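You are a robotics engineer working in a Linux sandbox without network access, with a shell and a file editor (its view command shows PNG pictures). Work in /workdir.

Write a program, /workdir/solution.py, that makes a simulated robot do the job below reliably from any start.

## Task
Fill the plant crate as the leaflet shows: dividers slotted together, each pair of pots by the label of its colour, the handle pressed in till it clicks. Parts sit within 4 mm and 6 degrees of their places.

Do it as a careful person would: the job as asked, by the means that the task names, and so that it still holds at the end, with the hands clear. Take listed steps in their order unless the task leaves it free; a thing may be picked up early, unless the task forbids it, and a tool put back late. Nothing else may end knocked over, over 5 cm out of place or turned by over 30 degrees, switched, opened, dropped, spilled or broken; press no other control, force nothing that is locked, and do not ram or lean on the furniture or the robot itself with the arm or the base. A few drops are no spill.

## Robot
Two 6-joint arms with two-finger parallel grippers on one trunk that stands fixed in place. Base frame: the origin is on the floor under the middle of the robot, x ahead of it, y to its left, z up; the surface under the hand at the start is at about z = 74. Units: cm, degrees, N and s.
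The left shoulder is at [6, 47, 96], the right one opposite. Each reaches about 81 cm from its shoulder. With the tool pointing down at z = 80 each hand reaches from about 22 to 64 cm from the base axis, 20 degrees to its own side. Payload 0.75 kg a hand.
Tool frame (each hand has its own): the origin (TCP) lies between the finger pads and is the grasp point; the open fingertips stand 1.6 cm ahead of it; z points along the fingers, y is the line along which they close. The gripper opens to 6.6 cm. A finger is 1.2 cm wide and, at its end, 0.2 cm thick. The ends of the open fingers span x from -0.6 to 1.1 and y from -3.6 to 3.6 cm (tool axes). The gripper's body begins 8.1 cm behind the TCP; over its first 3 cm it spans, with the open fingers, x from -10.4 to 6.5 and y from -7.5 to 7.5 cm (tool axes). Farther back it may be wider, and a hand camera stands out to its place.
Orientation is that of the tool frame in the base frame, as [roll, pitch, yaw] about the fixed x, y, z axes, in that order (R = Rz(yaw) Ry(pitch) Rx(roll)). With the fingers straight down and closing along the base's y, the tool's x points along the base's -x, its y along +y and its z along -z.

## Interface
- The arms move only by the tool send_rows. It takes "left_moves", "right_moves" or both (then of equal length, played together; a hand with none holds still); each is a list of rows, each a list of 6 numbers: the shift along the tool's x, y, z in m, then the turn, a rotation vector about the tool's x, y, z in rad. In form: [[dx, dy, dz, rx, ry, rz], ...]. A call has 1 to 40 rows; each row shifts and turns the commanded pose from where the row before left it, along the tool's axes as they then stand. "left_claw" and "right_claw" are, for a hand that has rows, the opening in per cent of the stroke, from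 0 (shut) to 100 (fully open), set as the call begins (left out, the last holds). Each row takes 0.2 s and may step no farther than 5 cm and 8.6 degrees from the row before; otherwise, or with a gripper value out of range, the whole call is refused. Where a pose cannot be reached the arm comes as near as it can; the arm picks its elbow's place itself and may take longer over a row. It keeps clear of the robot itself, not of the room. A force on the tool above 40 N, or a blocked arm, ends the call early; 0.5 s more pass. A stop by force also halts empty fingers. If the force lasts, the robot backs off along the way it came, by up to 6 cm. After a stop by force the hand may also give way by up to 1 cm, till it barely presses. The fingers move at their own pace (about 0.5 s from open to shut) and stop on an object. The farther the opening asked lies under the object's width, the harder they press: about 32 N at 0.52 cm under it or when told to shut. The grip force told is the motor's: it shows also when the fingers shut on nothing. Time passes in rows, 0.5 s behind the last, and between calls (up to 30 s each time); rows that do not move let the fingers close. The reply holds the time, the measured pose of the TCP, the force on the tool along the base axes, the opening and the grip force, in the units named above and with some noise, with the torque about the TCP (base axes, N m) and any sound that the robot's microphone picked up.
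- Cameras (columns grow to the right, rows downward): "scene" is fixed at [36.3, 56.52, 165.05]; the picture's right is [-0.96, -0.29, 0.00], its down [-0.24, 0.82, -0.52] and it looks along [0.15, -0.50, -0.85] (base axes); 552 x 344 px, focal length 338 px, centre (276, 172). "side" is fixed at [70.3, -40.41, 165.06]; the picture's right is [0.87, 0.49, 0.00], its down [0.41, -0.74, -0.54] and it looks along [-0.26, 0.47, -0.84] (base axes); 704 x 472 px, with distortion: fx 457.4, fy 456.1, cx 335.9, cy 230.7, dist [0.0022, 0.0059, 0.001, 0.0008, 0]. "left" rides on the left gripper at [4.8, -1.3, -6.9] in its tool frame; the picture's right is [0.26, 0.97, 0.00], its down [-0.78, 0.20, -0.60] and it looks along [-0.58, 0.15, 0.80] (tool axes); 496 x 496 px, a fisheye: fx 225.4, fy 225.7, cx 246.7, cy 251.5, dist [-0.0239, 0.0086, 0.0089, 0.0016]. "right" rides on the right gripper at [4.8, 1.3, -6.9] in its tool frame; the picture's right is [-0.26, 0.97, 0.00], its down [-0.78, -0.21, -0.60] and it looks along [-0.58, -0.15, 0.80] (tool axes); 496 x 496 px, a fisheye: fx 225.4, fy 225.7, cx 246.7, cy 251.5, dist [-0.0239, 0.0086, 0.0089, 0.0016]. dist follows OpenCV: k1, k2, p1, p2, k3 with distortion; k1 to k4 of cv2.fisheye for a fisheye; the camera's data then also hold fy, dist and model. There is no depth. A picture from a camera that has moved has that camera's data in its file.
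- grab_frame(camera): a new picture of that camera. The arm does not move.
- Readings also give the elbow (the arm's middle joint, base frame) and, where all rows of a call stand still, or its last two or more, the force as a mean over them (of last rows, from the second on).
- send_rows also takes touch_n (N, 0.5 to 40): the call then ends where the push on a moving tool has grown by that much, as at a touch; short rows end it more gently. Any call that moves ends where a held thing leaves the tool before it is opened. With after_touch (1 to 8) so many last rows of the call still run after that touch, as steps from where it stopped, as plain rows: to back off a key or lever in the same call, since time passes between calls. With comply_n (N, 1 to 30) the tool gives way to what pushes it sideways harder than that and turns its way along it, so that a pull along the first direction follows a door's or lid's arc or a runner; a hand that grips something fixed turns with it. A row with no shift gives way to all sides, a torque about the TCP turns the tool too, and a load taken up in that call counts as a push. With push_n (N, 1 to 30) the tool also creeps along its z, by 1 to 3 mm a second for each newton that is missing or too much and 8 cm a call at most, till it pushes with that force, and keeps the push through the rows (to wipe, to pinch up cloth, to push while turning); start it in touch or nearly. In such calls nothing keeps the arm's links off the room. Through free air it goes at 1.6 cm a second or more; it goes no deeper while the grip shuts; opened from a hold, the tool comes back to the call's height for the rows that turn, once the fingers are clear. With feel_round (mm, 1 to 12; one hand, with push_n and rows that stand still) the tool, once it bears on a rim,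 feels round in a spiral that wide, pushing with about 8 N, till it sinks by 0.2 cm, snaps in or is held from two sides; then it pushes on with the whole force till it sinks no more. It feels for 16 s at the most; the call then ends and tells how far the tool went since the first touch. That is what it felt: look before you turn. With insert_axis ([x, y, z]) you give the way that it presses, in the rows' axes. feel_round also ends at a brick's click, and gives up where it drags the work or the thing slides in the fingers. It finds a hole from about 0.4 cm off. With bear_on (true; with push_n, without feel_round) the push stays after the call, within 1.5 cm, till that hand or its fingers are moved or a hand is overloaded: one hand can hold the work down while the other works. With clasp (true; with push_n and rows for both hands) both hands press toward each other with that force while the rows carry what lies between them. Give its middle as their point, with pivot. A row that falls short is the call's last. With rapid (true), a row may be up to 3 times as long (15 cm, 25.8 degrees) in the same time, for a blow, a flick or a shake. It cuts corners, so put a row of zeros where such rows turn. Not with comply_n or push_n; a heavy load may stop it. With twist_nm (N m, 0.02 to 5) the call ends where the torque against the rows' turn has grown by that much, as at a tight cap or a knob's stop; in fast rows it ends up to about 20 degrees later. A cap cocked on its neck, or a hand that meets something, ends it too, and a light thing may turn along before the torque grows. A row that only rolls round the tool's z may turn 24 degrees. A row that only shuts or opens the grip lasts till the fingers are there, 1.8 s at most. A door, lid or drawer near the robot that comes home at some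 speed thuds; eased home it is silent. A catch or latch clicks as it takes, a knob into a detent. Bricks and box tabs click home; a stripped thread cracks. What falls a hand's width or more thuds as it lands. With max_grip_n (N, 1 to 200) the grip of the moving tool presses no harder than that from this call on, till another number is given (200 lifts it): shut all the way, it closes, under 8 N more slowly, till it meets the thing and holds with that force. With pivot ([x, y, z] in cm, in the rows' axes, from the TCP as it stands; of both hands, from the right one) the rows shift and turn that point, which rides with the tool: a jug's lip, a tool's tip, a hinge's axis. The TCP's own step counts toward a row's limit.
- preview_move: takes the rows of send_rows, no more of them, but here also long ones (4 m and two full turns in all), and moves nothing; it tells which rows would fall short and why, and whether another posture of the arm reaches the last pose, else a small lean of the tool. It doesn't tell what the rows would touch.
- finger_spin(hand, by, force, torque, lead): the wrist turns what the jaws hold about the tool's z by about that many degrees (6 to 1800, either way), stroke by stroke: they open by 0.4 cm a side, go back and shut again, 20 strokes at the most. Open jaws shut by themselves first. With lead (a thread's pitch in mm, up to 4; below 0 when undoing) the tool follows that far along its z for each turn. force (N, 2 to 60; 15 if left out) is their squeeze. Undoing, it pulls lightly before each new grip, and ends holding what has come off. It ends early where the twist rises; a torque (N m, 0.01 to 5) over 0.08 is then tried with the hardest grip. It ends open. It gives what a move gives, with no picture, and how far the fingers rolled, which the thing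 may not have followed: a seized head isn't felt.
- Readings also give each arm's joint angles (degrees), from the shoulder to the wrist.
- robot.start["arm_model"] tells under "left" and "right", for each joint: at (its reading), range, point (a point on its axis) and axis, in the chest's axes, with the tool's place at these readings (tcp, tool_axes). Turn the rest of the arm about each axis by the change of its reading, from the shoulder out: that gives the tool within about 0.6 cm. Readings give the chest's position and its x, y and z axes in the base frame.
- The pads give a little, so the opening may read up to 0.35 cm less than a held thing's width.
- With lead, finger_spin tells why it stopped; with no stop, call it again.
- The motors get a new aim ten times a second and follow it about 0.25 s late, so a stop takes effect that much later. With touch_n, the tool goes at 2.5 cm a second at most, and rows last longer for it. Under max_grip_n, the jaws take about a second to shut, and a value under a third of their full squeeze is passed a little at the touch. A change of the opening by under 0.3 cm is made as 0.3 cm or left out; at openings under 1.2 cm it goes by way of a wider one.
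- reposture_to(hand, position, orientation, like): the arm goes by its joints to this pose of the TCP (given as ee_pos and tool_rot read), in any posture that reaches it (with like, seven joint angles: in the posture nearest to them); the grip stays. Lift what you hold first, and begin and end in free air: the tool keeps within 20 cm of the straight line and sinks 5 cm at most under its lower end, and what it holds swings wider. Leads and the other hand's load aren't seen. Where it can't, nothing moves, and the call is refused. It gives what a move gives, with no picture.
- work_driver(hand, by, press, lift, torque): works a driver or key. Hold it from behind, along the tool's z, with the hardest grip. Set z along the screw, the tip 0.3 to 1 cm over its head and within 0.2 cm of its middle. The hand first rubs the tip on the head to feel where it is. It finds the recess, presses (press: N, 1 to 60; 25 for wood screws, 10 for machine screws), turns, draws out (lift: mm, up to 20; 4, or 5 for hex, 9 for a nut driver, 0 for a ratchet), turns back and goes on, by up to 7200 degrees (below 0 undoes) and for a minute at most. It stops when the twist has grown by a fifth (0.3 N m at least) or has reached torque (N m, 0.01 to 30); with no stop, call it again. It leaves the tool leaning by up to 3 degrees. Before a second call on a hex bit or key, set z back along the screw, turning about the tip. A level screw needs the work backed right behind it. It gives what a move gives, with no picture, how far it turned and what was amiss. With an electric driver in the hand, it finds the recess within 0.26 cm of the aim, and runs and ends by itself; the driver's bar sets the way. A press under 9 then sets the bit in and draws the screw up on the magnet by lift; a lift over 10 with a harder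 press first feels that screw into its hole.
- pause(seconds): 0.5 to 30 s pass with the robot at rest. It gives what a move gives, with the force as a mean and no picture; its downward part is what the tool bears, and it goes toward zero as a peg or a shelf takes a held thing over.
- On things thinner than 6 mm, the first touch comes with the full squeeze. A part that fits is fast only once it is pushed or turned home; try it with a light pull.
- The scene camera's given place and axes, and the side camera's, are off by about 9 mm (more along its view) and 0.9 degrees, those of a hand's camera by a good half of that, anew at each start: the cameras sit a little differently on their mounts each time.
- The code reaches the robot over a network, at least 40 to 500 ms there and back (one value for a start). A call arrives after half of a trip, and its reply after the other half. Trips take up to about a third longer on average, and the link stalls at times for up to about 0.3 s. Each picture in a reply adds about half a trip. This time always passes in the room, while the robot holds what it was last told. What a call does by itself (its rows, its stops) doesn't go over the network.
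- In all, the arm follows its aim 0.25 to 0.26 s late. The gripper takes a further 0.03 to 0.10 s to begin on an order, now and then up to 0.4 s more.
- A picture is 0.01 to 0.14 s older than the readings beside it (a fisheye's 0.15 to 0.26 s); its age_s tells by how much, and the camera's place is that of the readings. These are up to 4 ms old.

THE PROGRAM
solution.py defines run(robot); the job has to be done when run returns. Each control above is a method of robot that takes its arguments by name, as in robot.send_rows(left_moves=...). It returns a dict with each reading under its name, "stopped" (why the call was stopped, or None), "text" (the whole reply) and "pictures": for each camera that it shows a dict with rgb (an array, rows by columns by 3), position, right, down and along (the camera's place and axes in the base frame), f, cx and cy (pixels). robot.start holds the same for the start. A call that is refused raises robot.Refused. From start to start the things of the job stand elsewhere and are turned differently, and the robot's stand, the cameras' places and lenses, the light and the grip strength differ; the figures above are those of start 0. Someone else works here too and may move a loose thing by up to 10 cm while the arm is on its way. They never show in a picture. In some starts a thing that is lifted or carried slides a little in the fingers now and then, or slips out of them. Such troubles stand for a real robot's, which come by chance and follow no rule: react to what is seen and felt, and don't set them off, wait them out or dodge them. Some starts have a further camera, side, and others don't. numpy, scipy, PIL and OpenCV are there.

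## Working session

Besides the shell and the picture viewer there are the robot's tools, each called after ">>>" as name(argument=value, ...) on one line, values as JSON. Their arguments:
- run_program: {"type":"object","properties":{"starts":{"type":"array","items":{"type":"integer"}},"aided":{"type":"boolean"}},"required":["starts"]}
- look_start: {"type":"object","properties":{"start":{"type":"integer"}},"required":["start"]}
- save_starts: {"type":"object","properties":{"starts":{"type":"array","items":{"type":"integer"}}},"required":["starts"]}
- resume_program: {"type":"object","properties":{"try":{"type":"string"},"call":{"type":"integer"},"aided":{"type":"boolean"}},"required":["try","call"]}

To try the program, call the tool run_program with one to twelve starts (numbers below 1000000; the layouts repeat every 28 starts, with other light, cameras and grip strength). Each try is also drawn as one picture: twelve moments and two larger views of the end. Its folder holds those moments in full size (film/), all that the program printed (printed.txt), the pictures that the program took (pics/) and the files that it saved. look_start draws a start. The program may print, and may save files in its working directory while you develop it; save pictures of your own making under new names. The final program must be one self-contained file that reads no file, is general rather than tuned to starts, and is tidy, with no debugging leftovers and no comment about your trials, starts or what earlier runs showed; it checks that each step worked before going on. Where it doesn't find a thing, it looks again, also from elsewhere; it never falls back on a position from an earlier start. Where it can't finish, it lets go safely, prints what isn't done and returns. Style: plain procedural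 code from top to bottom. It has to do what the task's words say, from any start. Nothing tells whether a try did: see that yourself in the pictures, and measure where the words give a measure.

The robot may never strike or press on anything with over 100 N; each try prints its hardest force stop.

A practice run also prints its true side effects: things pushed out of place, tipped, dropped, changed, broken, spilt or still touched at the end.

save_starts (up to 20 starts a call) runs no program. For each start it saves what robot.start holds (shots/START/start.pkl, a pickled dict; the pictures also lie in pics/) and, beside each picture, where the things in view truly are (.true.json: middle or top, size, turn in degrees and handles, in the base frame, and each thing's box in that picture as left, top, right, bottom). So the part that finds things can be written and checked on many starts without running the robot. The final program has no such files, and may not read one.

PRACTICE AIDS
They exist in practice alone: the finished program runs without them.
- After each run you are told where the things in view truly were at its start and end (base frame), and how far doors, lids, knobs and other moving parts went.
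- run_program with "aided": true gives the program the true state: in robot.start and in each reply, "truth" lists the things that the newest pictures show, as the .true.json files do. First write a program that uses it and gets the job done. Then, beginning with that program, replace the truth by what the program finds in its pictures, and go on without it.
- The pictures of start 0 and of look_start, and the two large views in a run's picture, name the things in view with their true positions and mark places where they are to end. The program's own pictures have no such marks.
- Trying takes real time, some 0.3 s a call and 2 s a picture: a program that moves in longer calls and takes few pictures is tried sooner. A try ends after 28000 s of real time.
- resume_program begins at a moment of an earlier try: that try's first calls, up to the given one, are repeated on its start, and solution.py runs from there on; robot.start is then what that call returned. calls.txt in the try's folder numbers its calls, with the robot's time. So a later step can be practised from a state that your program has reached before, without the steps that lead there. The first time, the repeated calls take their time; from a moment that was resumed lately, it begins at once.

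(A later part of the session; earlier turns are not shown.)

View /workdir/dev/m1.png

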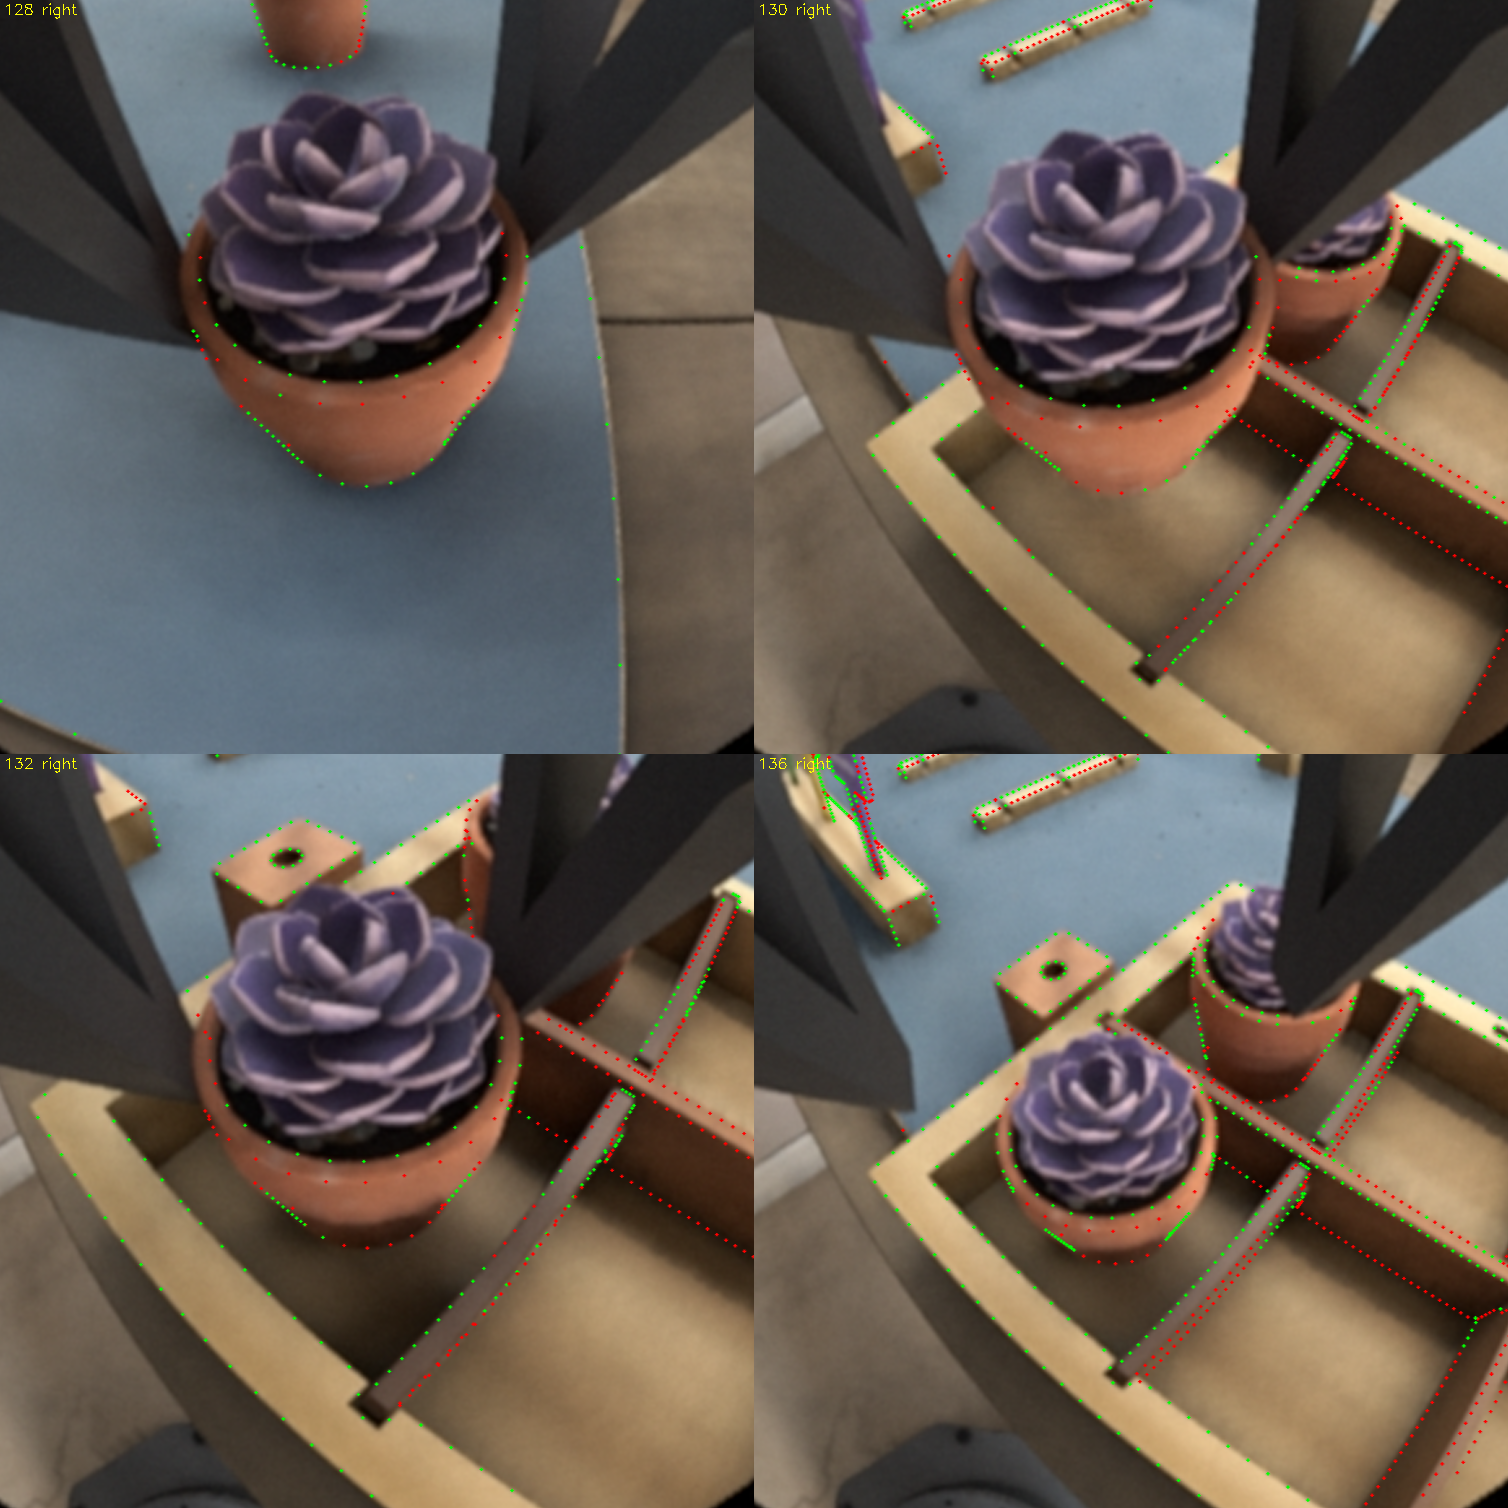

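```bash
cd /workdir; ls; wc -l src/*.py dev/harness.py; cat mk.sh; cat src/a_math.py src/b_shape.py src/c_parts.py
```

```text
__pycache__
dev
mk.sh
pics
runs
shots
solution.py
src
src_v1
src_v2
start0
   68 src/a_math.py
   77 src/b_shape.py
  120 src/c_parts.py
  196 src/d_fit.py
  207 src/e_arm.py
   50 src/f_find.py
  208 src/g_look.py
  167 src/h_track.py
  132 src/i_handle.py
  405 src/j_task.py
   72 src/k_run.py
   55 dev/harness.py
 1757 total
#!/bin/sh
# mk.sh experiment.py
cd /workdir; cat src/[a-y]_*.py dev/harness.py "$@" > solution.py; python3 -m py_compile solution.py
from functools import lru_cache
from types import SimpleNamespace

import numpy as np
import cv2
from scipy.optimize import linear_sum_assignment
from scipy.spatial import ConvexHull
from scipy.spatial.transform import Rotation
from scipy.ndimage import gaussian_filter1d

# ---------------------------------------------------------------- poses (4 x 4, cm)


def turn(x=0.0, y=0.0, z=0.0):
    """Rotation by degrees about the fixed x, y and z axes."""
    return Rotation.from_euler("xyz", [x, y, z], degrees=True).as_matrix()


def pose(place=(0, 0, 0), rotation=None):
    T = np.eye(4)
    T[:3, 3] = place
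    if rotation is not None:
        T[:3, :3] = rotation
    return T


def inverse(T):
    return pose(-T[:3, :3].T @ T[:3, 3], T[:3, :3].T)


def carry(T, points):
    return np.asarray(points, float) @ T[:3, :3].T + T[:3, 3]


def rotvec(R):
    return Rotation.from_matrix(R).as_rotvec()


def nudge(T, step):
    """T shifted by step[:3] and turned about its own origin by step[3:], in the outer axes."""
    return pose(T[:3, 3] + step[:3], Rotation.from_rotvec(step[3:]).as_matrix() @ T[:3, :3])


def raised(T, height):
    return pose(T[:3, 3] + (0, 0, height), T[:3, :3])


def backed(T, distance):
    """A tool pose drawn back along its fingers."""
    return T @ pose((0, 0, -distance))


def step_between(A, B):
    return np.r_[B[:3, 3] - A[:3, 3], rotvec(B[:3, :3] @ A[:3, :3].T)]


def heading(T):
    return np.degrees(np.arctan2(T[1, 0], T[0, 0]))


def unit(v):
    v = np.asarray(v, float)
    return v / (np.linalg.norm(v, axis=-1, keepdims=True) + 1e-12)


def skew(v):
    return np.array([[0, -v[2], v[1]], [v[2], 0, -v[0]], [-v[1], v[0], 0]])


# ---------------------------------------------------------------- shapes
# A shape has edges, which are looked for in pictures, and convex solids, which hide edges.
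# An edge sample is a row: point, tangent, way into the face, kind of colour change on that way, radius, flare.
# With a radius the sample is the outline of a round bar or cone about that point; its sign tells the side.

ANY, BRIGHT, DARK, WARM, BLUE, RED, STEEL = range(7)


def edge_strength(kind, change):
    """How strongly these changes of colour are of their kinds."""
    red, green, blue = np.moveaxis(change, -1, 0)
    light = 0.6 * red + 0.4 * green
    return np.choose(kind, [0.6 * np.linalg.norm(change, axis=-1), light, -light, 0.9 * (red - blue) + 0.2 * green,
                            1.2 * (blue - red), 1.2 * (red - green), np.hypot(1.2 * (blue - red), 0.1 * light)])


def line(a, b, inward=(0, 0, 0), colour=ANY, radius=0.0, spacing=0.4, margin=0.1):
    a, b = np.array(a, float), np.array(b, float)
    length = np.linalg.norm(b - a)
    count = max(1, int(round(length / spacing)))
    free = max(0.0, 1 - 2 * margin / length)
    share = 0.5 + free * ((np.arange(count) + 0.5) / count - 0.5)
    radius = np.broadcast_to(radius, 2)
    rows = np.tile(np.r_[a, unit(b - a), inward, colour, 0.0, np.diff(np.abs(radius)) / length], (count, 1))
    rows[:, :3] += share[:, None] * (b - a)
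    rows[:, 10] = np.interp(share, [0, 1], radius)
    return rows


def outline(corners, normal, colour, closed=True, **options):
    """Border of a flat face whose corners run anticlockwise about its normal."""
    corners = np.array(corners, float)
    pairs = list(zip(corners, np.roll(corners, -1, axis=0)))
    return np.vstack([line(a, b, np.cross(normal, b - a), colour, **options)
                      for a, b in pairs[:None if closed else -1]])


def rectangle(x0, x1, y0, y1, z, colour, **options):
    return outline([(x0, y0, z), (x1, y0, z), (x1, y1, z), (x0, y1, z)], (0, 0, 1), colour, **options)


def circle(x, y, z, radius, colour, count=16):
    angle = np.arange(count) * 2 * np.pi / count
    out = np.c_[np.cos(angle), np.sin(angle), 0 * angle]
    return np.c_[out * radius + (x, y, z), np.cross((0, 0, 1), out), -out, np.tile((colour, 0, 0), (count, 1))]


def placed(T, edges):
    return np.c_[carry(T, edges[:, :3]), edges[:, 3:6] @ T[:3, :3].T, edges[:, 6:9] @ T[:3, :3].T, edges[:, 9:]]


def bar(a, b, radius, colour, **options):
    radius = np.array(radius, float)
    return np.vstack([line(a, b, colour=colour, radius=side * radius, **options) for side in (1, -1)])


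def uprights(x0, x1, y0, y1, z0, z1, **options):
    return np.vstack([line((x, y, z0), (x, y, z1), **options) for x in (x0, x1) for y in (y0, y1)])


def hull(points):
    """A convex solid: its planes and its corners."""
    points = np.array(points, float)
    return np.unique(ConvexHull(points).equations.round(6), axis=0), points


def box(x0, x1, y0, y1, z0, z1):
    return hull([(x, y, z) for x in (x0, x1) for y in (y0, y1) for z in (z0, z1)])


def shape(edges, solids):
    corners = np.vstack([points for _, points in solids] or [np.zeros(3)])
    middle = (corners.min(0) + corners.max(0)) / 2
    return {"edges": np.vstack(edges or [np.zeros((0, 12))]), "solids": solids, "corners": corners,
            "middle": middle, "size": np.linalg.norm(corners - middle, axis=1).max()}

# ---------------------------------------------------------------- the kit, each part in its own axes
# Board: origin in the middle of its top. Other parts: origin in the middle of their foot.
# x runs across a part, y along it, z up.

BOARD_TOP = 75.2
BOARD_THICKNESS = 1.2
BOARD_BLUE = (120, 145, 175)
RACK_Y = 28.5
RIM = 3.25
FLOOR = 0.6
POT_RIM = 4.43
POT_RADIUS = 2.25
HANDLE_BAR = 12.6
HANDLE_LEG = 11.92
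SOCKET_TOP = 3.85
TIP = 1.664
ROWS = {"purple": 6.6, "green": 0.0, "yellow": -6.6}


def board_shape():
    edges, solids = [rectangle(-16, 16, -43, 43, 0, BLUE, spacing=1.5)], []
    blocks = [(-12, -10, 0, 10.5, 2.2)]
    blocks += [(-4.5, 6.5, y, 0.5, 1.3) for y in (-5, 5)] + [(11.8, 14.2, y, 1.2, 3.05) for y in (-11.9, 11.9)]
    for x0, x1, y, half, top in blocks:
        span = (x0, x1, RACK_Y + y - half, RACK_Y + y + half)
        edges += [rectangle(*span, top, BRIGHT), uprights(*span, 0.3, top)]
        solids.append(box(*span, 0, top))
    return shape(edges, solids)


def crate_shape():
    x, y, groove, deep = 6.41, 9.72, 0.26, 0.4
    half = [(-x, -y)]
    for at in (-3.3, 3.3):
        half += [(-x, at - groove), (-x - deep, at - groove), (-x - deep, at + groove), (-x, at + groove)]
    half += [(-x, y), (-groove, y), (-groove, y + deep), (groove, y + deep), (groove, y)]
    edges = [rectangle(-7.52, 7.52, -10.83, 10.83, RIM, BRIGHT, spacing=0.5),
             outline([(s * a, s * b, RIM) for s in (1, -1) for a, b in half], (0, 0, 1), BRIGHT, spacing=0.5)]
    edges += [rectangle(6.78, 7.16, at - 0.54, at + 0.54, RIM, DARK) for at in ROWS.values()]
    solids = []
    for s in (1, -1):
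        socket = (-1.4, 1.4, *sorted((s * 10.84, s * 13.03)))
        edges += [rectangle(*socket, SOCKET_TOP, BRIGHT), circle(0, s * HANDLE_LEG, SOCKET_TOP, 0.36, DARK, 10)]
        solids += [box(*socket, 0, SOCKET_TOP), box(s * x, s * 7.52, -10.83, 10.83, 0, RIM),
                   box(-7.52, 7.52, s * y, s * 10.83, 0, RIM)]
    return shape(edges, solids)


def plate(corners, thickness, pieces, colour):
    """A flat part from its outline in y and z; pieces are the boxes (y0, y1, z0, z1) that fill it."""
    edges = [outline([(x, y, z) for y, z in corners], (1, 0, 0), colour, spacing=0.25)
             for x in (-thickness / 2, thickness / 2)]
    edges += [line((-thickness / 2, y, z), (thickness / 2, y, z), spacing=0.1, margin=0.05) for y, z in corners]
    return shape(edges, [box(-thickness / 2, thickness / 2, *piece) for piece in pieces])


def divider_shape(half, notches, upward):
    root, mouth = 1.3, 2.6 * upward
    comb = [(at + side * 0.25, z) for at in notches for side, z in ((-1, mouth), (-1, root), (1, root), (1, mouth))]
    corners = [(-half, mouth)] + comb + [(half, mouth), (half, 2.6 - mouth), (-half, 2.6 - mouth)]
    teeth = np.reshape([-half] + [at + side * 0.25 for at in notches for side in (-1, 1)] + [half], (-1, 2))
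    return plate(corners, 0.4, [(-half, half, root, 2.6 - mouth)] + [(*tooth, 0, 2.6) for tooth in teeth], ANY)


def label_shape():
    half = [(0.23, 0), (0.5, 0.55), (0.5, 6.22), (2.1, 6.22), (2.1, 8.6)]
    return plate(half + [(-y, z) for y, z in half[::-1]], 0.29, [(-0.5, 0.5, 0.55, 6.3), (-2.1, 2.1, 6.22, 8.6)], ANY)


def handle_shape():
    edges, ends, solids = [bar((0, -4.3, HANDLE_BAR), (0, 4.3, HANDLE_BAR), 0.99, RED)], [], []
    for s in (1, -1):
        bend = [(0, s * (HANDLE_LEG - 2 + 2 * np.cos(angle)), HANDLE_BAR - 2 + 2 * np.sin(angle))
                for angle in np.linspace(0, np.pi / 2, 5)]
        wire = [(0, s * HANDLE_LEG, 0.2)] + bend + [(0, s * 4.6, HANDLE_BAR)]
        ends.append(placed(pose((0, s * 4.5, HANDLE_BAR), turn(x=90)), circle(0, 0, 0, 0.82, ANY, 12)))
        edges += [bar(a, b, 0.3, STEEL) for a, b in zip(wire, wire[1:])] + [circle(*wire[0][:2], 0.1, 0.25, STEEL, 12)]
        solids.append(hull(np.vstack([circle(*point, 0.29, ANY, 6)[:, :3] for point in wire[:2]])))
    return shape(edges + ends, solids + [hull(np.vstack(ends)[:, :3])])


@lru_cache
def pot_shape():
    sole = circle(0, 0, 0, 1.63, WARM, 24)
    sole[:, 6:9] = (0, 0, 1)
    edges = [sole, bar((0, 0, 0.2), (0, 0, 3.38), (1.67, POT_RADIUS), WARM, spacing=0.3),
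             bar((0, 0, 3.38), (0, 0, POT_RIM), POT_RADIUS, WARM, spacing=0.25),
             circle(0, 0, POT_RIM, POT_RADIUS, WARM, 32), circle(0, 0, POT_RIM, 1.98, DARK, 32)]
    clay, plant = ((0, 1.58), (3.4, 2.15), (POT_RIM - 0.05, 2.15)), ((POT_RIM, 1.8), (5.3, 1.9), (6.1, 1.0))
    return shape(edges, [hull([point for z, radius in rings for point in circle(0, 0, z, radius, ANY, 10)[:, :3]])
                         for rings in (clay, plant)])


def finger_edges(gap):
    """The edges of the fingers that their camera sees, in the tool's axes."""
    edges = []
    for s in (1, -1):
        y = s * gap / 2
        edges += [line((0.775, y, TIP), (-0.207, y, TIP), (0, 0, -1), DARK, spacing=0.15, margin=0.15),
                  line((-0.207, y, TIP), (-2.23, y + s * 0.557, -4), (1, 0, 0), DARK, spacing=0.3, margin=0.2),
                  line((0.775, y + s * 0.2, TIP), (1.523, y + s * 1.756, -2), (0, -s, 0), DARK,
                       spacing=0.25, margin=0.2)]
    return shape(edges, [])


def gripper_shape(gap, tool):
    """Solids a little larger than the gripper, whose tool frame is at this pose."""
    slices = ((-0.35, 0.9, 0.35, 1.8), (-1.6, 1.7, 1.9, -2), (-2.4, 2.6, 4.2, -4), (-2.4, 2.6, 4.2, -8.1))
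    pieces = [[(x, s * (gap / 2 + out), z) for x0, x1, thick, z in pair for x in (x0, x1) for out in (-0.05, thick)]
              for s in (1, -1) for pair in (slices[:2], slices[1:])]
    return shape([], [hull(carry(tool, points)) for points in pieces + [box(-10.4, 3, -7.5, 7.5, -14, -7.6)[1]]])



def gripper_points(gap):
    """Points all over the outside of the fingers, the camera and the front of the gripper's body."""
    slices = ((-0.2, 0.8, 0.2, TIP), (-0.8, 1.1, 0.9, 0), (-1.5, 1.5, 1.8, -2), (-2.2, 2.4, 4, -4))
    return np.array([(x, s * (gap / 2 + thick), z) for s in (1, -1) for x0, x1, thick, z in slices for x in (x0, x1)]
                    + [(x, y, -5.5) for x in (3.5, 6.5) for y in (-3, 0, 3)]
                    + [(x, y, -8.1) for x in np.linspace(-10.4, 6.5, 7) for y in np.linspace(-7.5, 7.5, 7)])
```

```bash
cd /workdir; cat src/d_fit.py src/e_arm.py
```

```text
# ---------------------------------------------------------------- fitting shapes to pictures


def camera_pose(picture):
    axes = np.transpose([picture["right"], picture["down"], picture["along"]])
    return pose(picture["position"], Rotation.from_matrix(axes).as_matrix())


def project(picture, points):
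    """Pixels of points given in the camera's axes."""
    x, y, z = np.moveaxis(points, -1, 0)
    if picture.get("model") == "fisheye":
        radius = np.hypot(x, y) + 1e-9
        angle = np.arctan2(radius, z)
        scale = angle * np.polyval(list(picture["dist"][::-1]) + [1], angle ** 2) / radius
    else:
        scale = 1 / np.maximum(z, 1e-3)
    return np.stack([picture["f"] * x * scale + picture["cx"],
                     picture.get("fy", picture["f"]) * y * scale + picture["cy"]], -1)


def in_view(picture, points):
    uv = project(picture, points)
    height, width = picture["rgb"].shape[:2]
    inside = (uv > 4).all(-1) & (uv[..., 0] < width - 5) & (uv[..., 1] < height - 5) & (points[..., 2] > 0)
    if picture.get("model") == "fisheye":
        inside &= np.hypot(uv[..., 0] - width / 2, uv[..., 1] - height / 2) < width / 2 - 8
    return inside


def colours_at(picture, uv):
    if "smooth" not in picture:
        picture["smooth"] = cv2.GaussianBlur(picture["rgb"].astype(np.float32), (0, 0), 0.7)
    grid = uv.astype(np.float32).reshape(len(uv), -1, 2)
    colour = cv2.remap(picture["smooth"], grid, None, cv2.INTER_CUBIC, borderMode=cv2.BORDER_REPLICATE)
    return colour.reshape(*uv.shape[:-1], 3)


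def hidden(eye, points, things, poses, skin=0.04):
    """Which points lie behind a solid, shrunk by the skin, as seen from the eye."""
    behind = np.zeros(len(points), bool)
    ways = unit(points - eye)
    for name, thing in things.items():
        to_middle = carry(poses[name], thing["middle"]) - eye
        near = np.flatnonzero(to_middle @ to_middle - (ways @ to_middle) ** 2 < (thing["size"] + 1) ** 2)
        if not len(near):
            continue
        back = inverse(poses[name])
        start = carry(back, eye)
        rays = carry(back, points[near]) - start
        for planes, _ in thing["solids"]:
            gap = -(planes[:, :3] @ start + planes[:, 3] + skin)
            if (gap > 0).all():
                continue
            slope = rays @ planes[:, :3].T
            at = gap / np.where(np.abs(slope) < 1e-9, 1e-9, slope)
            enter = np.where(slope < 0, at, 0).max(1)
            leave = np.where(slope >= 0, at, 1).min(1)
            behind[near] |= enter < np.minimum(leave, 1)
    return behind


def scan(picture, camera, name, things, poses, reach):
    """Edge strength across each visible edge sample of a thing, up to reach pixels to both sides."""
    points, tangent, inward, kind, radius, flare = np.hsplit(placed(poses[name], things[name]["edges"]), (3, 6, 9, 10, 11))
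    eye, back = poses[camera][:3, 3], inverse(poses[camera])
    ray = points - eye
    aside = np.cross(tangent, ray)
    away = (flare * (tangent * ray).sum(1)[:, None] - np.abs(radius)) / np.linalg.norm(aside, axis=1)[:, None]
    out = away * np.cross(unit(aside), tangent) + np.sign(radius) * np.sqrt(np.maximum(1 - away ** 2, 0)) * unit(aside)
    points, inward, tangent = points + np.abs(radius) * out, inward - np.abs(radius) * out, tangent + flare * out
    keep = in_view(picture, carry(back, points)) & (np.abs(away[:, 0]) < 0.9)
    keep &= np.linalg.norm(np.cross(tangent, unit(points - eye)), axis=1) > 0.2
    keep[keep] = ~hidden(eye, points[keep], things, poses)
    if not keep.any():
        return None
    points, tangent, inward, kind = points[keep], tangent[keep], inward[keep], kind[keep].astype(int)
    uv = project(picture, carry(back, points))
    rate = np.stack([project(picture, carry(back, points + d)) - uv for d in np.eye(3) * 1e-3], -1) * 1e3
    along = unit(np.einsum("nij,nj->ni", rate, tangent))
    across = np.c_[-along[:, 1], along[:, 0]]
    rate = np.einsum("ni,nij->nj", across, rate)
    side = np.where((rate * inward).sum(1) < 0, -1, 1)[:, None]
    across, rate = across * side, rate * side
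    offsets = np.arange(-2 * reach - 2, 2 * reach + 3) / 2
    lanes = uv[:, None] + offsets[:, None] * across[:, None]
    colour = sum(colours_at(picture, lanes + k * along[:, None]) for k in (-0.8, 0, 0.8)) / 3
    strength = edge_strength(kind, colour[:, 2:] - colour[:, :-2])
    level = (colour.mean((1, 2))[:, None] + 40) / 170
    return {"camera": camera, "name": name, "points": points, "rate": rate, "uv": uv, "across": across,
            "index": np.flatnonzero(keep), "strength": np.maximum(strength, 0) / level}


def nearest_edges(strength):
    """Offset in pixels and trust of the likeliest edge on each scan line."""
    middle = strength.shape[1] // 2
    inner = strength[:, 1:-1]
    peak = (inner >= strength[:, :-2]) & (inner > strength[:, 2:]) & (inner > 3)
    far = (np.arange(1, strength.shape[1] - 1) - middle) / middle
    merit = peak * inner / (inner + 15) * np.exp(-1.5 * far ** 2)
    best = merit.argmax(1) + 1
    before, top, after = (strength[np.arange(len(best)), best + k] for k in (-1, 0, 1))
    shift = 0.5 * (before - after) / np.minimum(before - 2 * top + after, -1e-6)
    return (best + np.clip(shift, -1, 1) - middle) / 2, (merit.max(1) > 0) * top / (top + 10)


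def edge_jacobian(lines, poses, free):
    J = np.zeros((len(lines["points"]), 6 * len(free)))
    for name, sign in ((lines["name"], 1), (lines["camera"], -1)):
        if name in free:
            k = 6 * free.index(name)
            J[:, k:k + 6] += sign * np.c_[lines["rate"], np.cross(lines["points"] - poses[name][:3, 3], lines["rate"])]
    return J


def tie(a, b, expected, shift, angle, at=(0, 0, 0)):
    """Belief that b stands at the expected pose in a: spreads in cm and degrees, about a point or axes fixed in b."""
    spread = np.r_[np.broadcast_to(shift, 3), np.radians(np.broadcast_to(angle, 3))]
    at = pose(at) if np.ndim(at) == 1 else at
    return a, b, expected @ at, spread, at


def tie_equations(ties, poses, free):
    H, g = np.eye(6 * len(free)) * 1e-6, np.zeros(6 * len(free))
    for a, b, expected, spread, at in ties:
        A, B = poses[a] @ expected, poses[b] @ at
        to_own = np.kron(np.eye(2), A[:3, :3].T) / spread[:, None]
        J = np.zeros((6, 6 * len(free)))
        for name, sign in ((b, 1), (a, -1)):
            if name in free:
                k = 6 * free.index(name)
                lever = np.eye(6)
                lever[:3, 3:] = -skew(B[:3, 3] - poses[name][:3, 3])
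                J[:, k:k + 6] += sign * to_own @ lever
        H += J.T @ J
        g -= J.T @ (to_own @ step_between(A, B))
    return H, g


def scan_all(views, things, poses, reach):
    found = [scan(picture, camera, name, things, poses, reach) for picture, camera, names in views for name in names]
    return [lines for lines in found if lines is not None]


def apply_step(poses, free, step):
    for k, name in enumerate(free):
        poses[name] = nudge(poses[name], step[6 * k:6 * k + 6])


def search(views, things, poses, free, ties, reach):
    """Coarse fit: draws poses from what the ties allow and narrows down on those that meet most edges."""
    found = scan_all(views, things, poses, reach)
    if not found:
        return
    J = np.vstack([edge_jacobian(lines, poses, free) for lines in found])
    strength = np.vstack([lines["strength"] for lines in found])
    random = np.random.default_rng(0)
    pick = random.permutation(len(J))[:400]
    J, strength = J[pick], strength[pick] / (strength[pick] + 12)
    H, g = tie_equations(ties, poses, free)
    expected = np.linalg.solve(H, g)
    mean, cov = expected, np.linalg.inv(H)
    rows, last = np.arange(len(J)), strength.shape[1] - 1
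    for blur in np.geomspace(max(1.0, reach / 6), 0.7, 7):
        merit = gaussian_filter1d(strength, 2 * blur, axis=1, mode="constant")
        merit[:, [0, -1]] = 0
        steps = random.multivariate_normal(mean, cov, 1500, check_valid="ignore")
        column = np.clip(np.rint(2 * steps @ J.T).astype(int) + last // 2, 0, last)
        score = merit[rows, column].mean(1)
        doubt = np.einsum("ni,ij,nj->n", steps - expected, H, steps - expected)
        best = steps[np.argsort(0.002 * doubt * score.max() - score)[:40]]
        mean, cov = best.mean(0), 1.5 * np.cov(best.T) + 0.02 * cov
    apply_step(poses, free, best[:10].mean(0))


def refine(views, things, poses, free, ties, reaches=(4, 3, 2, 2)):
    """Fine fit of the free poses. Returns for each camera and thing: edges met, and edges in view."""
    tally = {}
    for reach in reaches:
        found = scan_all(views, things, poses, reach)
        if not found:
            break
        J = np.vstack([edge_jacobian(lines, poses, free) for lines in found])
        offset, trust = np.hstack([nearest_edges(lines["strength"]) for lines in found])
        H, g = tie_equations(ties, poses, free)
        step = np.zeros(len(g))
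        for width in np.geomspace(reach / 2, 0.2 * reach + 0.1, 5):
            weight = trust / (1 + ((offset - J @ step) / width) ** 2) ** 2
            step = np.linalg.solve(H + J.T @ (weight[:, None] * J), g + J.T @ (weight * offset))
        apply_step(poses, free, step)
        met = (np.abs(offset - J @ step) < 0.9) & (trust > 0.3)
        for lines, part in zip(found, np.split(met, np.cumsum([len(lines["uv"]) for lines in found]))):
            tally[lines["camera"], lines["name"]] = (int(part.sum()), len(part))
    return tally

# ---------------------------------------------------------------- arms
# A hand has three poses: as commanded, as read from its motors, and as it truly is.
# The command lies off the reading by the arm's sag, and on the move also by each joint's friction.
# The truth lies off the reading by a bias (joint offsets and a small rest), learnt from pictures.

JOINTS = [0, 1, 3, 4, 5, 6]
DOWN = np.diag([-1.0, 1.0, -1.0])
STROKE = 6.6
WRIST = 20.0
REACH = 59.2
FOLDED = 29.0
SHOULDER = 1
LEVERS = np.array([55.0, 55.0, 30.0, 15.0, 20.0, 7.0])
STIFFNESS = np.array([2e4, 2e4, 2e4, 7e3, 7e3, 2e3])
# For each joint: a fixed part, and a part for each cm of the level distance to the hand's weight.
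SAG = np.radians([[0, 0.35, -0.4, 0, 0, 0], [0, -0.0326, 0, -0.055, -0.026, 0]])
FRICTION = np.radians([[0.19, 0.26, 0.47, 0.2, 0.27, 0.2], [0, 0.0188, 0, 0, 0, 0]])


class Trouble(Exception):
    """A step of the job that could not be done."""


def forward(hand, joints):
    """Tool pose at these joint angles (rad), and how each joint moves the tool."""
    T, axes, points = np.eye(4), [], []
    for axis, point, angle in zip(hand.axes, hand.points, joints - hand.zero):
        axes.append(T[:3, :3] @ axis)
        points.append(carry(T, point))
        R = cv2.Rodrigues(axis * angle)[0]
        T = T @ pose(point - R @ point, R)
    T = T @ hand.tool_at_zero
    return T, np.c_[np.cross(axes, T[:3, 3] - points), axes].T


def joints_for(hand, T, joints):
    scale = np.repeat([1 / WRIST, 1], 3)
    for _ in range(30):
        now, J = forward(hand, joints)
        J = J * scale[:, None]
        step = np.linalg.solve(J.T @ J + 1e-4 * np.eye(6), J.T @ (scale * step_between(now, T)))
        joints = joints + step * min(1, 0.3 / (np.abs(step).max() + 1e-12))
        joints = np.clip(joints, *hand.limits.T)
        if np.abs(step).max() < 1e-5:
            break
    return joints


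def stretch(hand, T):
    """Distance from shoulder to wrist for tool poses; a low wrist counts more, as the shoulder's range ends."""
    arm = T[..., :3, 3] - WRIST * T[..., :3, 2] - hand.points[SHOULDER]
    return np.linalg.norm(arm, axis=-1) + 0.25 * np.maximum(0, -arm[..., 2])


def reachable(hand, T, limit=REACH):
    """T, shifted toward the shoulder or away from it as far as need be."""
    T, inward = T.copy(), unit(hand.points[SHOULDER, :2] - T[:2, 3])
    for _ in range(80):
        T[:2, 3] += 0.5 * inward * (int(stretch(hand, T) > limit) - int(stretch(hand, T) < FOLDED))
    return T


def attainable(hand, T):
    """Whether the joints' ranges allow this pose of the tool."""
    return np.abs(step_between(forward(hand, joints_for(hand, T, hand.zero))[0], T)).max() < 0.02


def command_for(hand, aim, joints, strain=0.0, push=0.0):
    """The command that keeps the tool at the aim, against this share (-1 to 1) of each joint's friction,
    and makes it push down with so many newtons."""
    T, J = forward(hand, joints)
    levers = np.cross(J[3:].T, 10 * T[:3, 2])[:, 2] - J[2]
    fixed, loaded = SAG + strain * FRICTION
    bent = joints + fixed + loaded * levers + hand.trim - push * J[2] / STIFFNESS
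    return nudge(aim, step_between(T, forward(hand, bent)[0]))


def take_readings(hand, reply):
    hand.read = pose(reply[hand.name + "_ee_pos"], turn(*reply[hand.name + "_tool_rot"]))
    hand.joints = np.radians(reply[hand.name + "_joint angles"])[JOINTS]
    hand.gap = reply[hand.name + "_finger_gap"]


def make_hand(robot, name):
    model = robot.start["arm_model"][name]
    chest = np.array(robot.start["chest position"])
    hand = SimpleNamespace(robot=robot, name=name, holds=None, lost=None, heard="")
    hand.axes = unit(np.array(model["axis"])[JOINTS])
    hand.points = np.array(model["point"])[JOINTS] + chest
    hand.zero = np.radians(model["at"])[JOINTS]
    hand.limits = np.radians(model["range"])[JOINTS]
    hand.tool_at_zero = pose(model["tcp"] + chest, Rotation.from_matrix(np.transpose(model["tool_axes"])).as_matrix())
    take_readings(hand, robot.start)
    hand.trim, hand.bias = np.zeros(6), np.zeros(12)
    hand.aim, hand.command = hand.read, command_for(hand, hand.read, hand.joints)
    hand.bias_doubt = np.diag(np.r_[np.radians([0.7, 0.7, 1.2, 2, 2.5, 4]), [0.2] * 3, np.radians([0.4] * 3)] ** 2)
    hand.mount = hand.given_mount = inverse(hand.read) @ camera_pose(robot.start["pictures"][name])
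    return hand


def bias_map(hand, joints):
    return np.c_[forward(hand, joints)[1], np.eye(6)]


def true_pose(hand):
    return nudge(hand.read, bias_map(hand, hand.joints) @ hand.bias)


def reading_for(hand, T, joints):
    """What the motors read when the tool truly is at T."""
    read = T
    for _ in range(2):
        joints = joints_for(hand, read, joints)
        read = nudge(T, -bias_map(hand, joints) @ hand.bias)
    return read


def learn_bias(hand, seen):
    """Takes in that a picture showed the tool at this pose."""
    H, doubt = bias_map(hand, hand.joints), hand.bias_doubt
    doubt[6:, 6:] += np.diag(np.r_[[0.1] * 3, np.radians([0.25] * 3)] ** 2)
    gain = doubt @ H.T @ np.linalg.inv(H @ doubt @ H.T + np.diag(np.r_[[0.005] * 3, [2e-4] * 3] ** 2))
    hand.bias = hand.bias + gain @ (step_between(hand.read, seen) - H @ hand.bias)
    hand.bias_doubt = doubt - gain @ H @ doubt


def send(hand, commands, gap=None, **options):
    """Leads the command through these poses, a row for each where the step allows it."""
    rows, at = [], hand.command
    for T in commands:
        step = step_between(at, T)
        count = int(max(1, np.ceil(np.linalg.norm(step[:3]) / 4.8), np.ceil(np.linalg.norm(step[3:]) / 0.14)))
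        for _ in range(count):
            rows.append((np.r_[step[:3] @ at[:3, :3] / 100, step[3:] @ at[:3, :3]] / count).tolist())
            at = nudge(at, step / count)
    if gap is not None:
        options[hand.name + "_claw"] = float(np.clip(100 * gap / STROKE, 0, 100))
    for first in range(0, len(rows), 40):
        reply = hand.robot.send_rows(**{hand.name + "_moves": rows[first:first + 40]}, **options)
        take_readings(hand, reply)
        hand.command = at
        hand.heard += str(reply.get("heard", ""))
        reply["short"] = reply["stopped"] or any("out of reach" in key for key in reply)
        if reply["short"]:
            hand.command = hand.aim = hand.read
            break
    if hand.holds and hand.gap < 0.5 * hand.held_gap:
        hand.lost, hand.holds = hand.holds, None
        raise Trouble(f"the {hand.lost} slipped out of the fingers")
    return reply


def paces(length, pace, easing):
    """The shares of a way that its rows end at; when easing, the last ones get shorter."""
    left = [0.0]
    while left[-1] < length or len(left) < 2:
        left.append(left[-1] + (min(pace, 0.3 + left[-1]) if easing else pace))
    return 1 - np.array(left[-2::-1]) / left[-1]


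def stroke(hand, stops, pace=2.5, blocked=False, **options):
    """Moves the tool through true poses, pace cm a row, with each joint's friction added on the way.
    Unless the way may be blocked, what it then falls short by trims the sag."""
    aim, strain, commands = hand.aim, np.zeros(6), []
    joints = joints_for(hand, aim, hand.joints)
    for k, (T, speed) in enumerate(zip(stops, np.broadcast_to(pace, len(stops)))):
        start, step = aim, step_between(aim, reading_for(hand, T, joints))
        length = max(np.linalg.norm(step[:3]), np.degrees(np.linalg.norm(step[3:])) * speed / min(7, 1 + 3 * speed))
        for part in paces(length, speed, k == len(stops) - 1):
            aim = nudge(start, step * part)
            before, joints = joints, joints_for(hand, aim, joints)
            strain = np.clip(strain + (joints - before) * LEVERS / 0.06, -1, 1)
            commands.append(command_for(hand, aim, joints, strain))
    hand.aim = aim
    reply = send(hand, commands + commands[-1:] * 2 + [command_for(hand, aim, joints)], **options)
    if not blocked and not reply["short"]:
        lag = np.linalg.lstsq(forward(hand, joints)[1], step_between(hand.read, aim), rcond=1e-3)[0]
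        hand.trim = np.clip(hand.trim + 0.35 * np.clip(lag, -0.008, 0.008) * (np.abs(strain) == 1), -0.012, 0.012)
        hand.aim = hand.read
    return reply


def miss(hand, T):
    """How far the tool is from T, counting a turn by what it does 10 cm away."""
    step = step_between(true_pose(hand), T)
    return max(np.linalg.norm(step[:3]), 10 * np.linalg.norm(step[3:]))


def move(hand, stops, within=1.0, pace=2.5, **options):
    """A stroke, and further ones until the tool is that near to the last stop."""
    reply = stroke(hand, stops, pace, **options)
    for _ in range(3):
        if reply["short"] or miss(hand, stops[-1]) < within:
            break
        reply = stroke(hand, stops[-1:], np.min(pace))
    return reply


def set_gap(hand, gap, **options):
    return send(hand, [hand.command] * 2, gap, **options)


def facing(yaw, lean=0.0):
    """Fingers down, the camera looking along yaw, the fingertips leaning that way too."""
    return turn(0, -lean, yaw) @ DOWN
```

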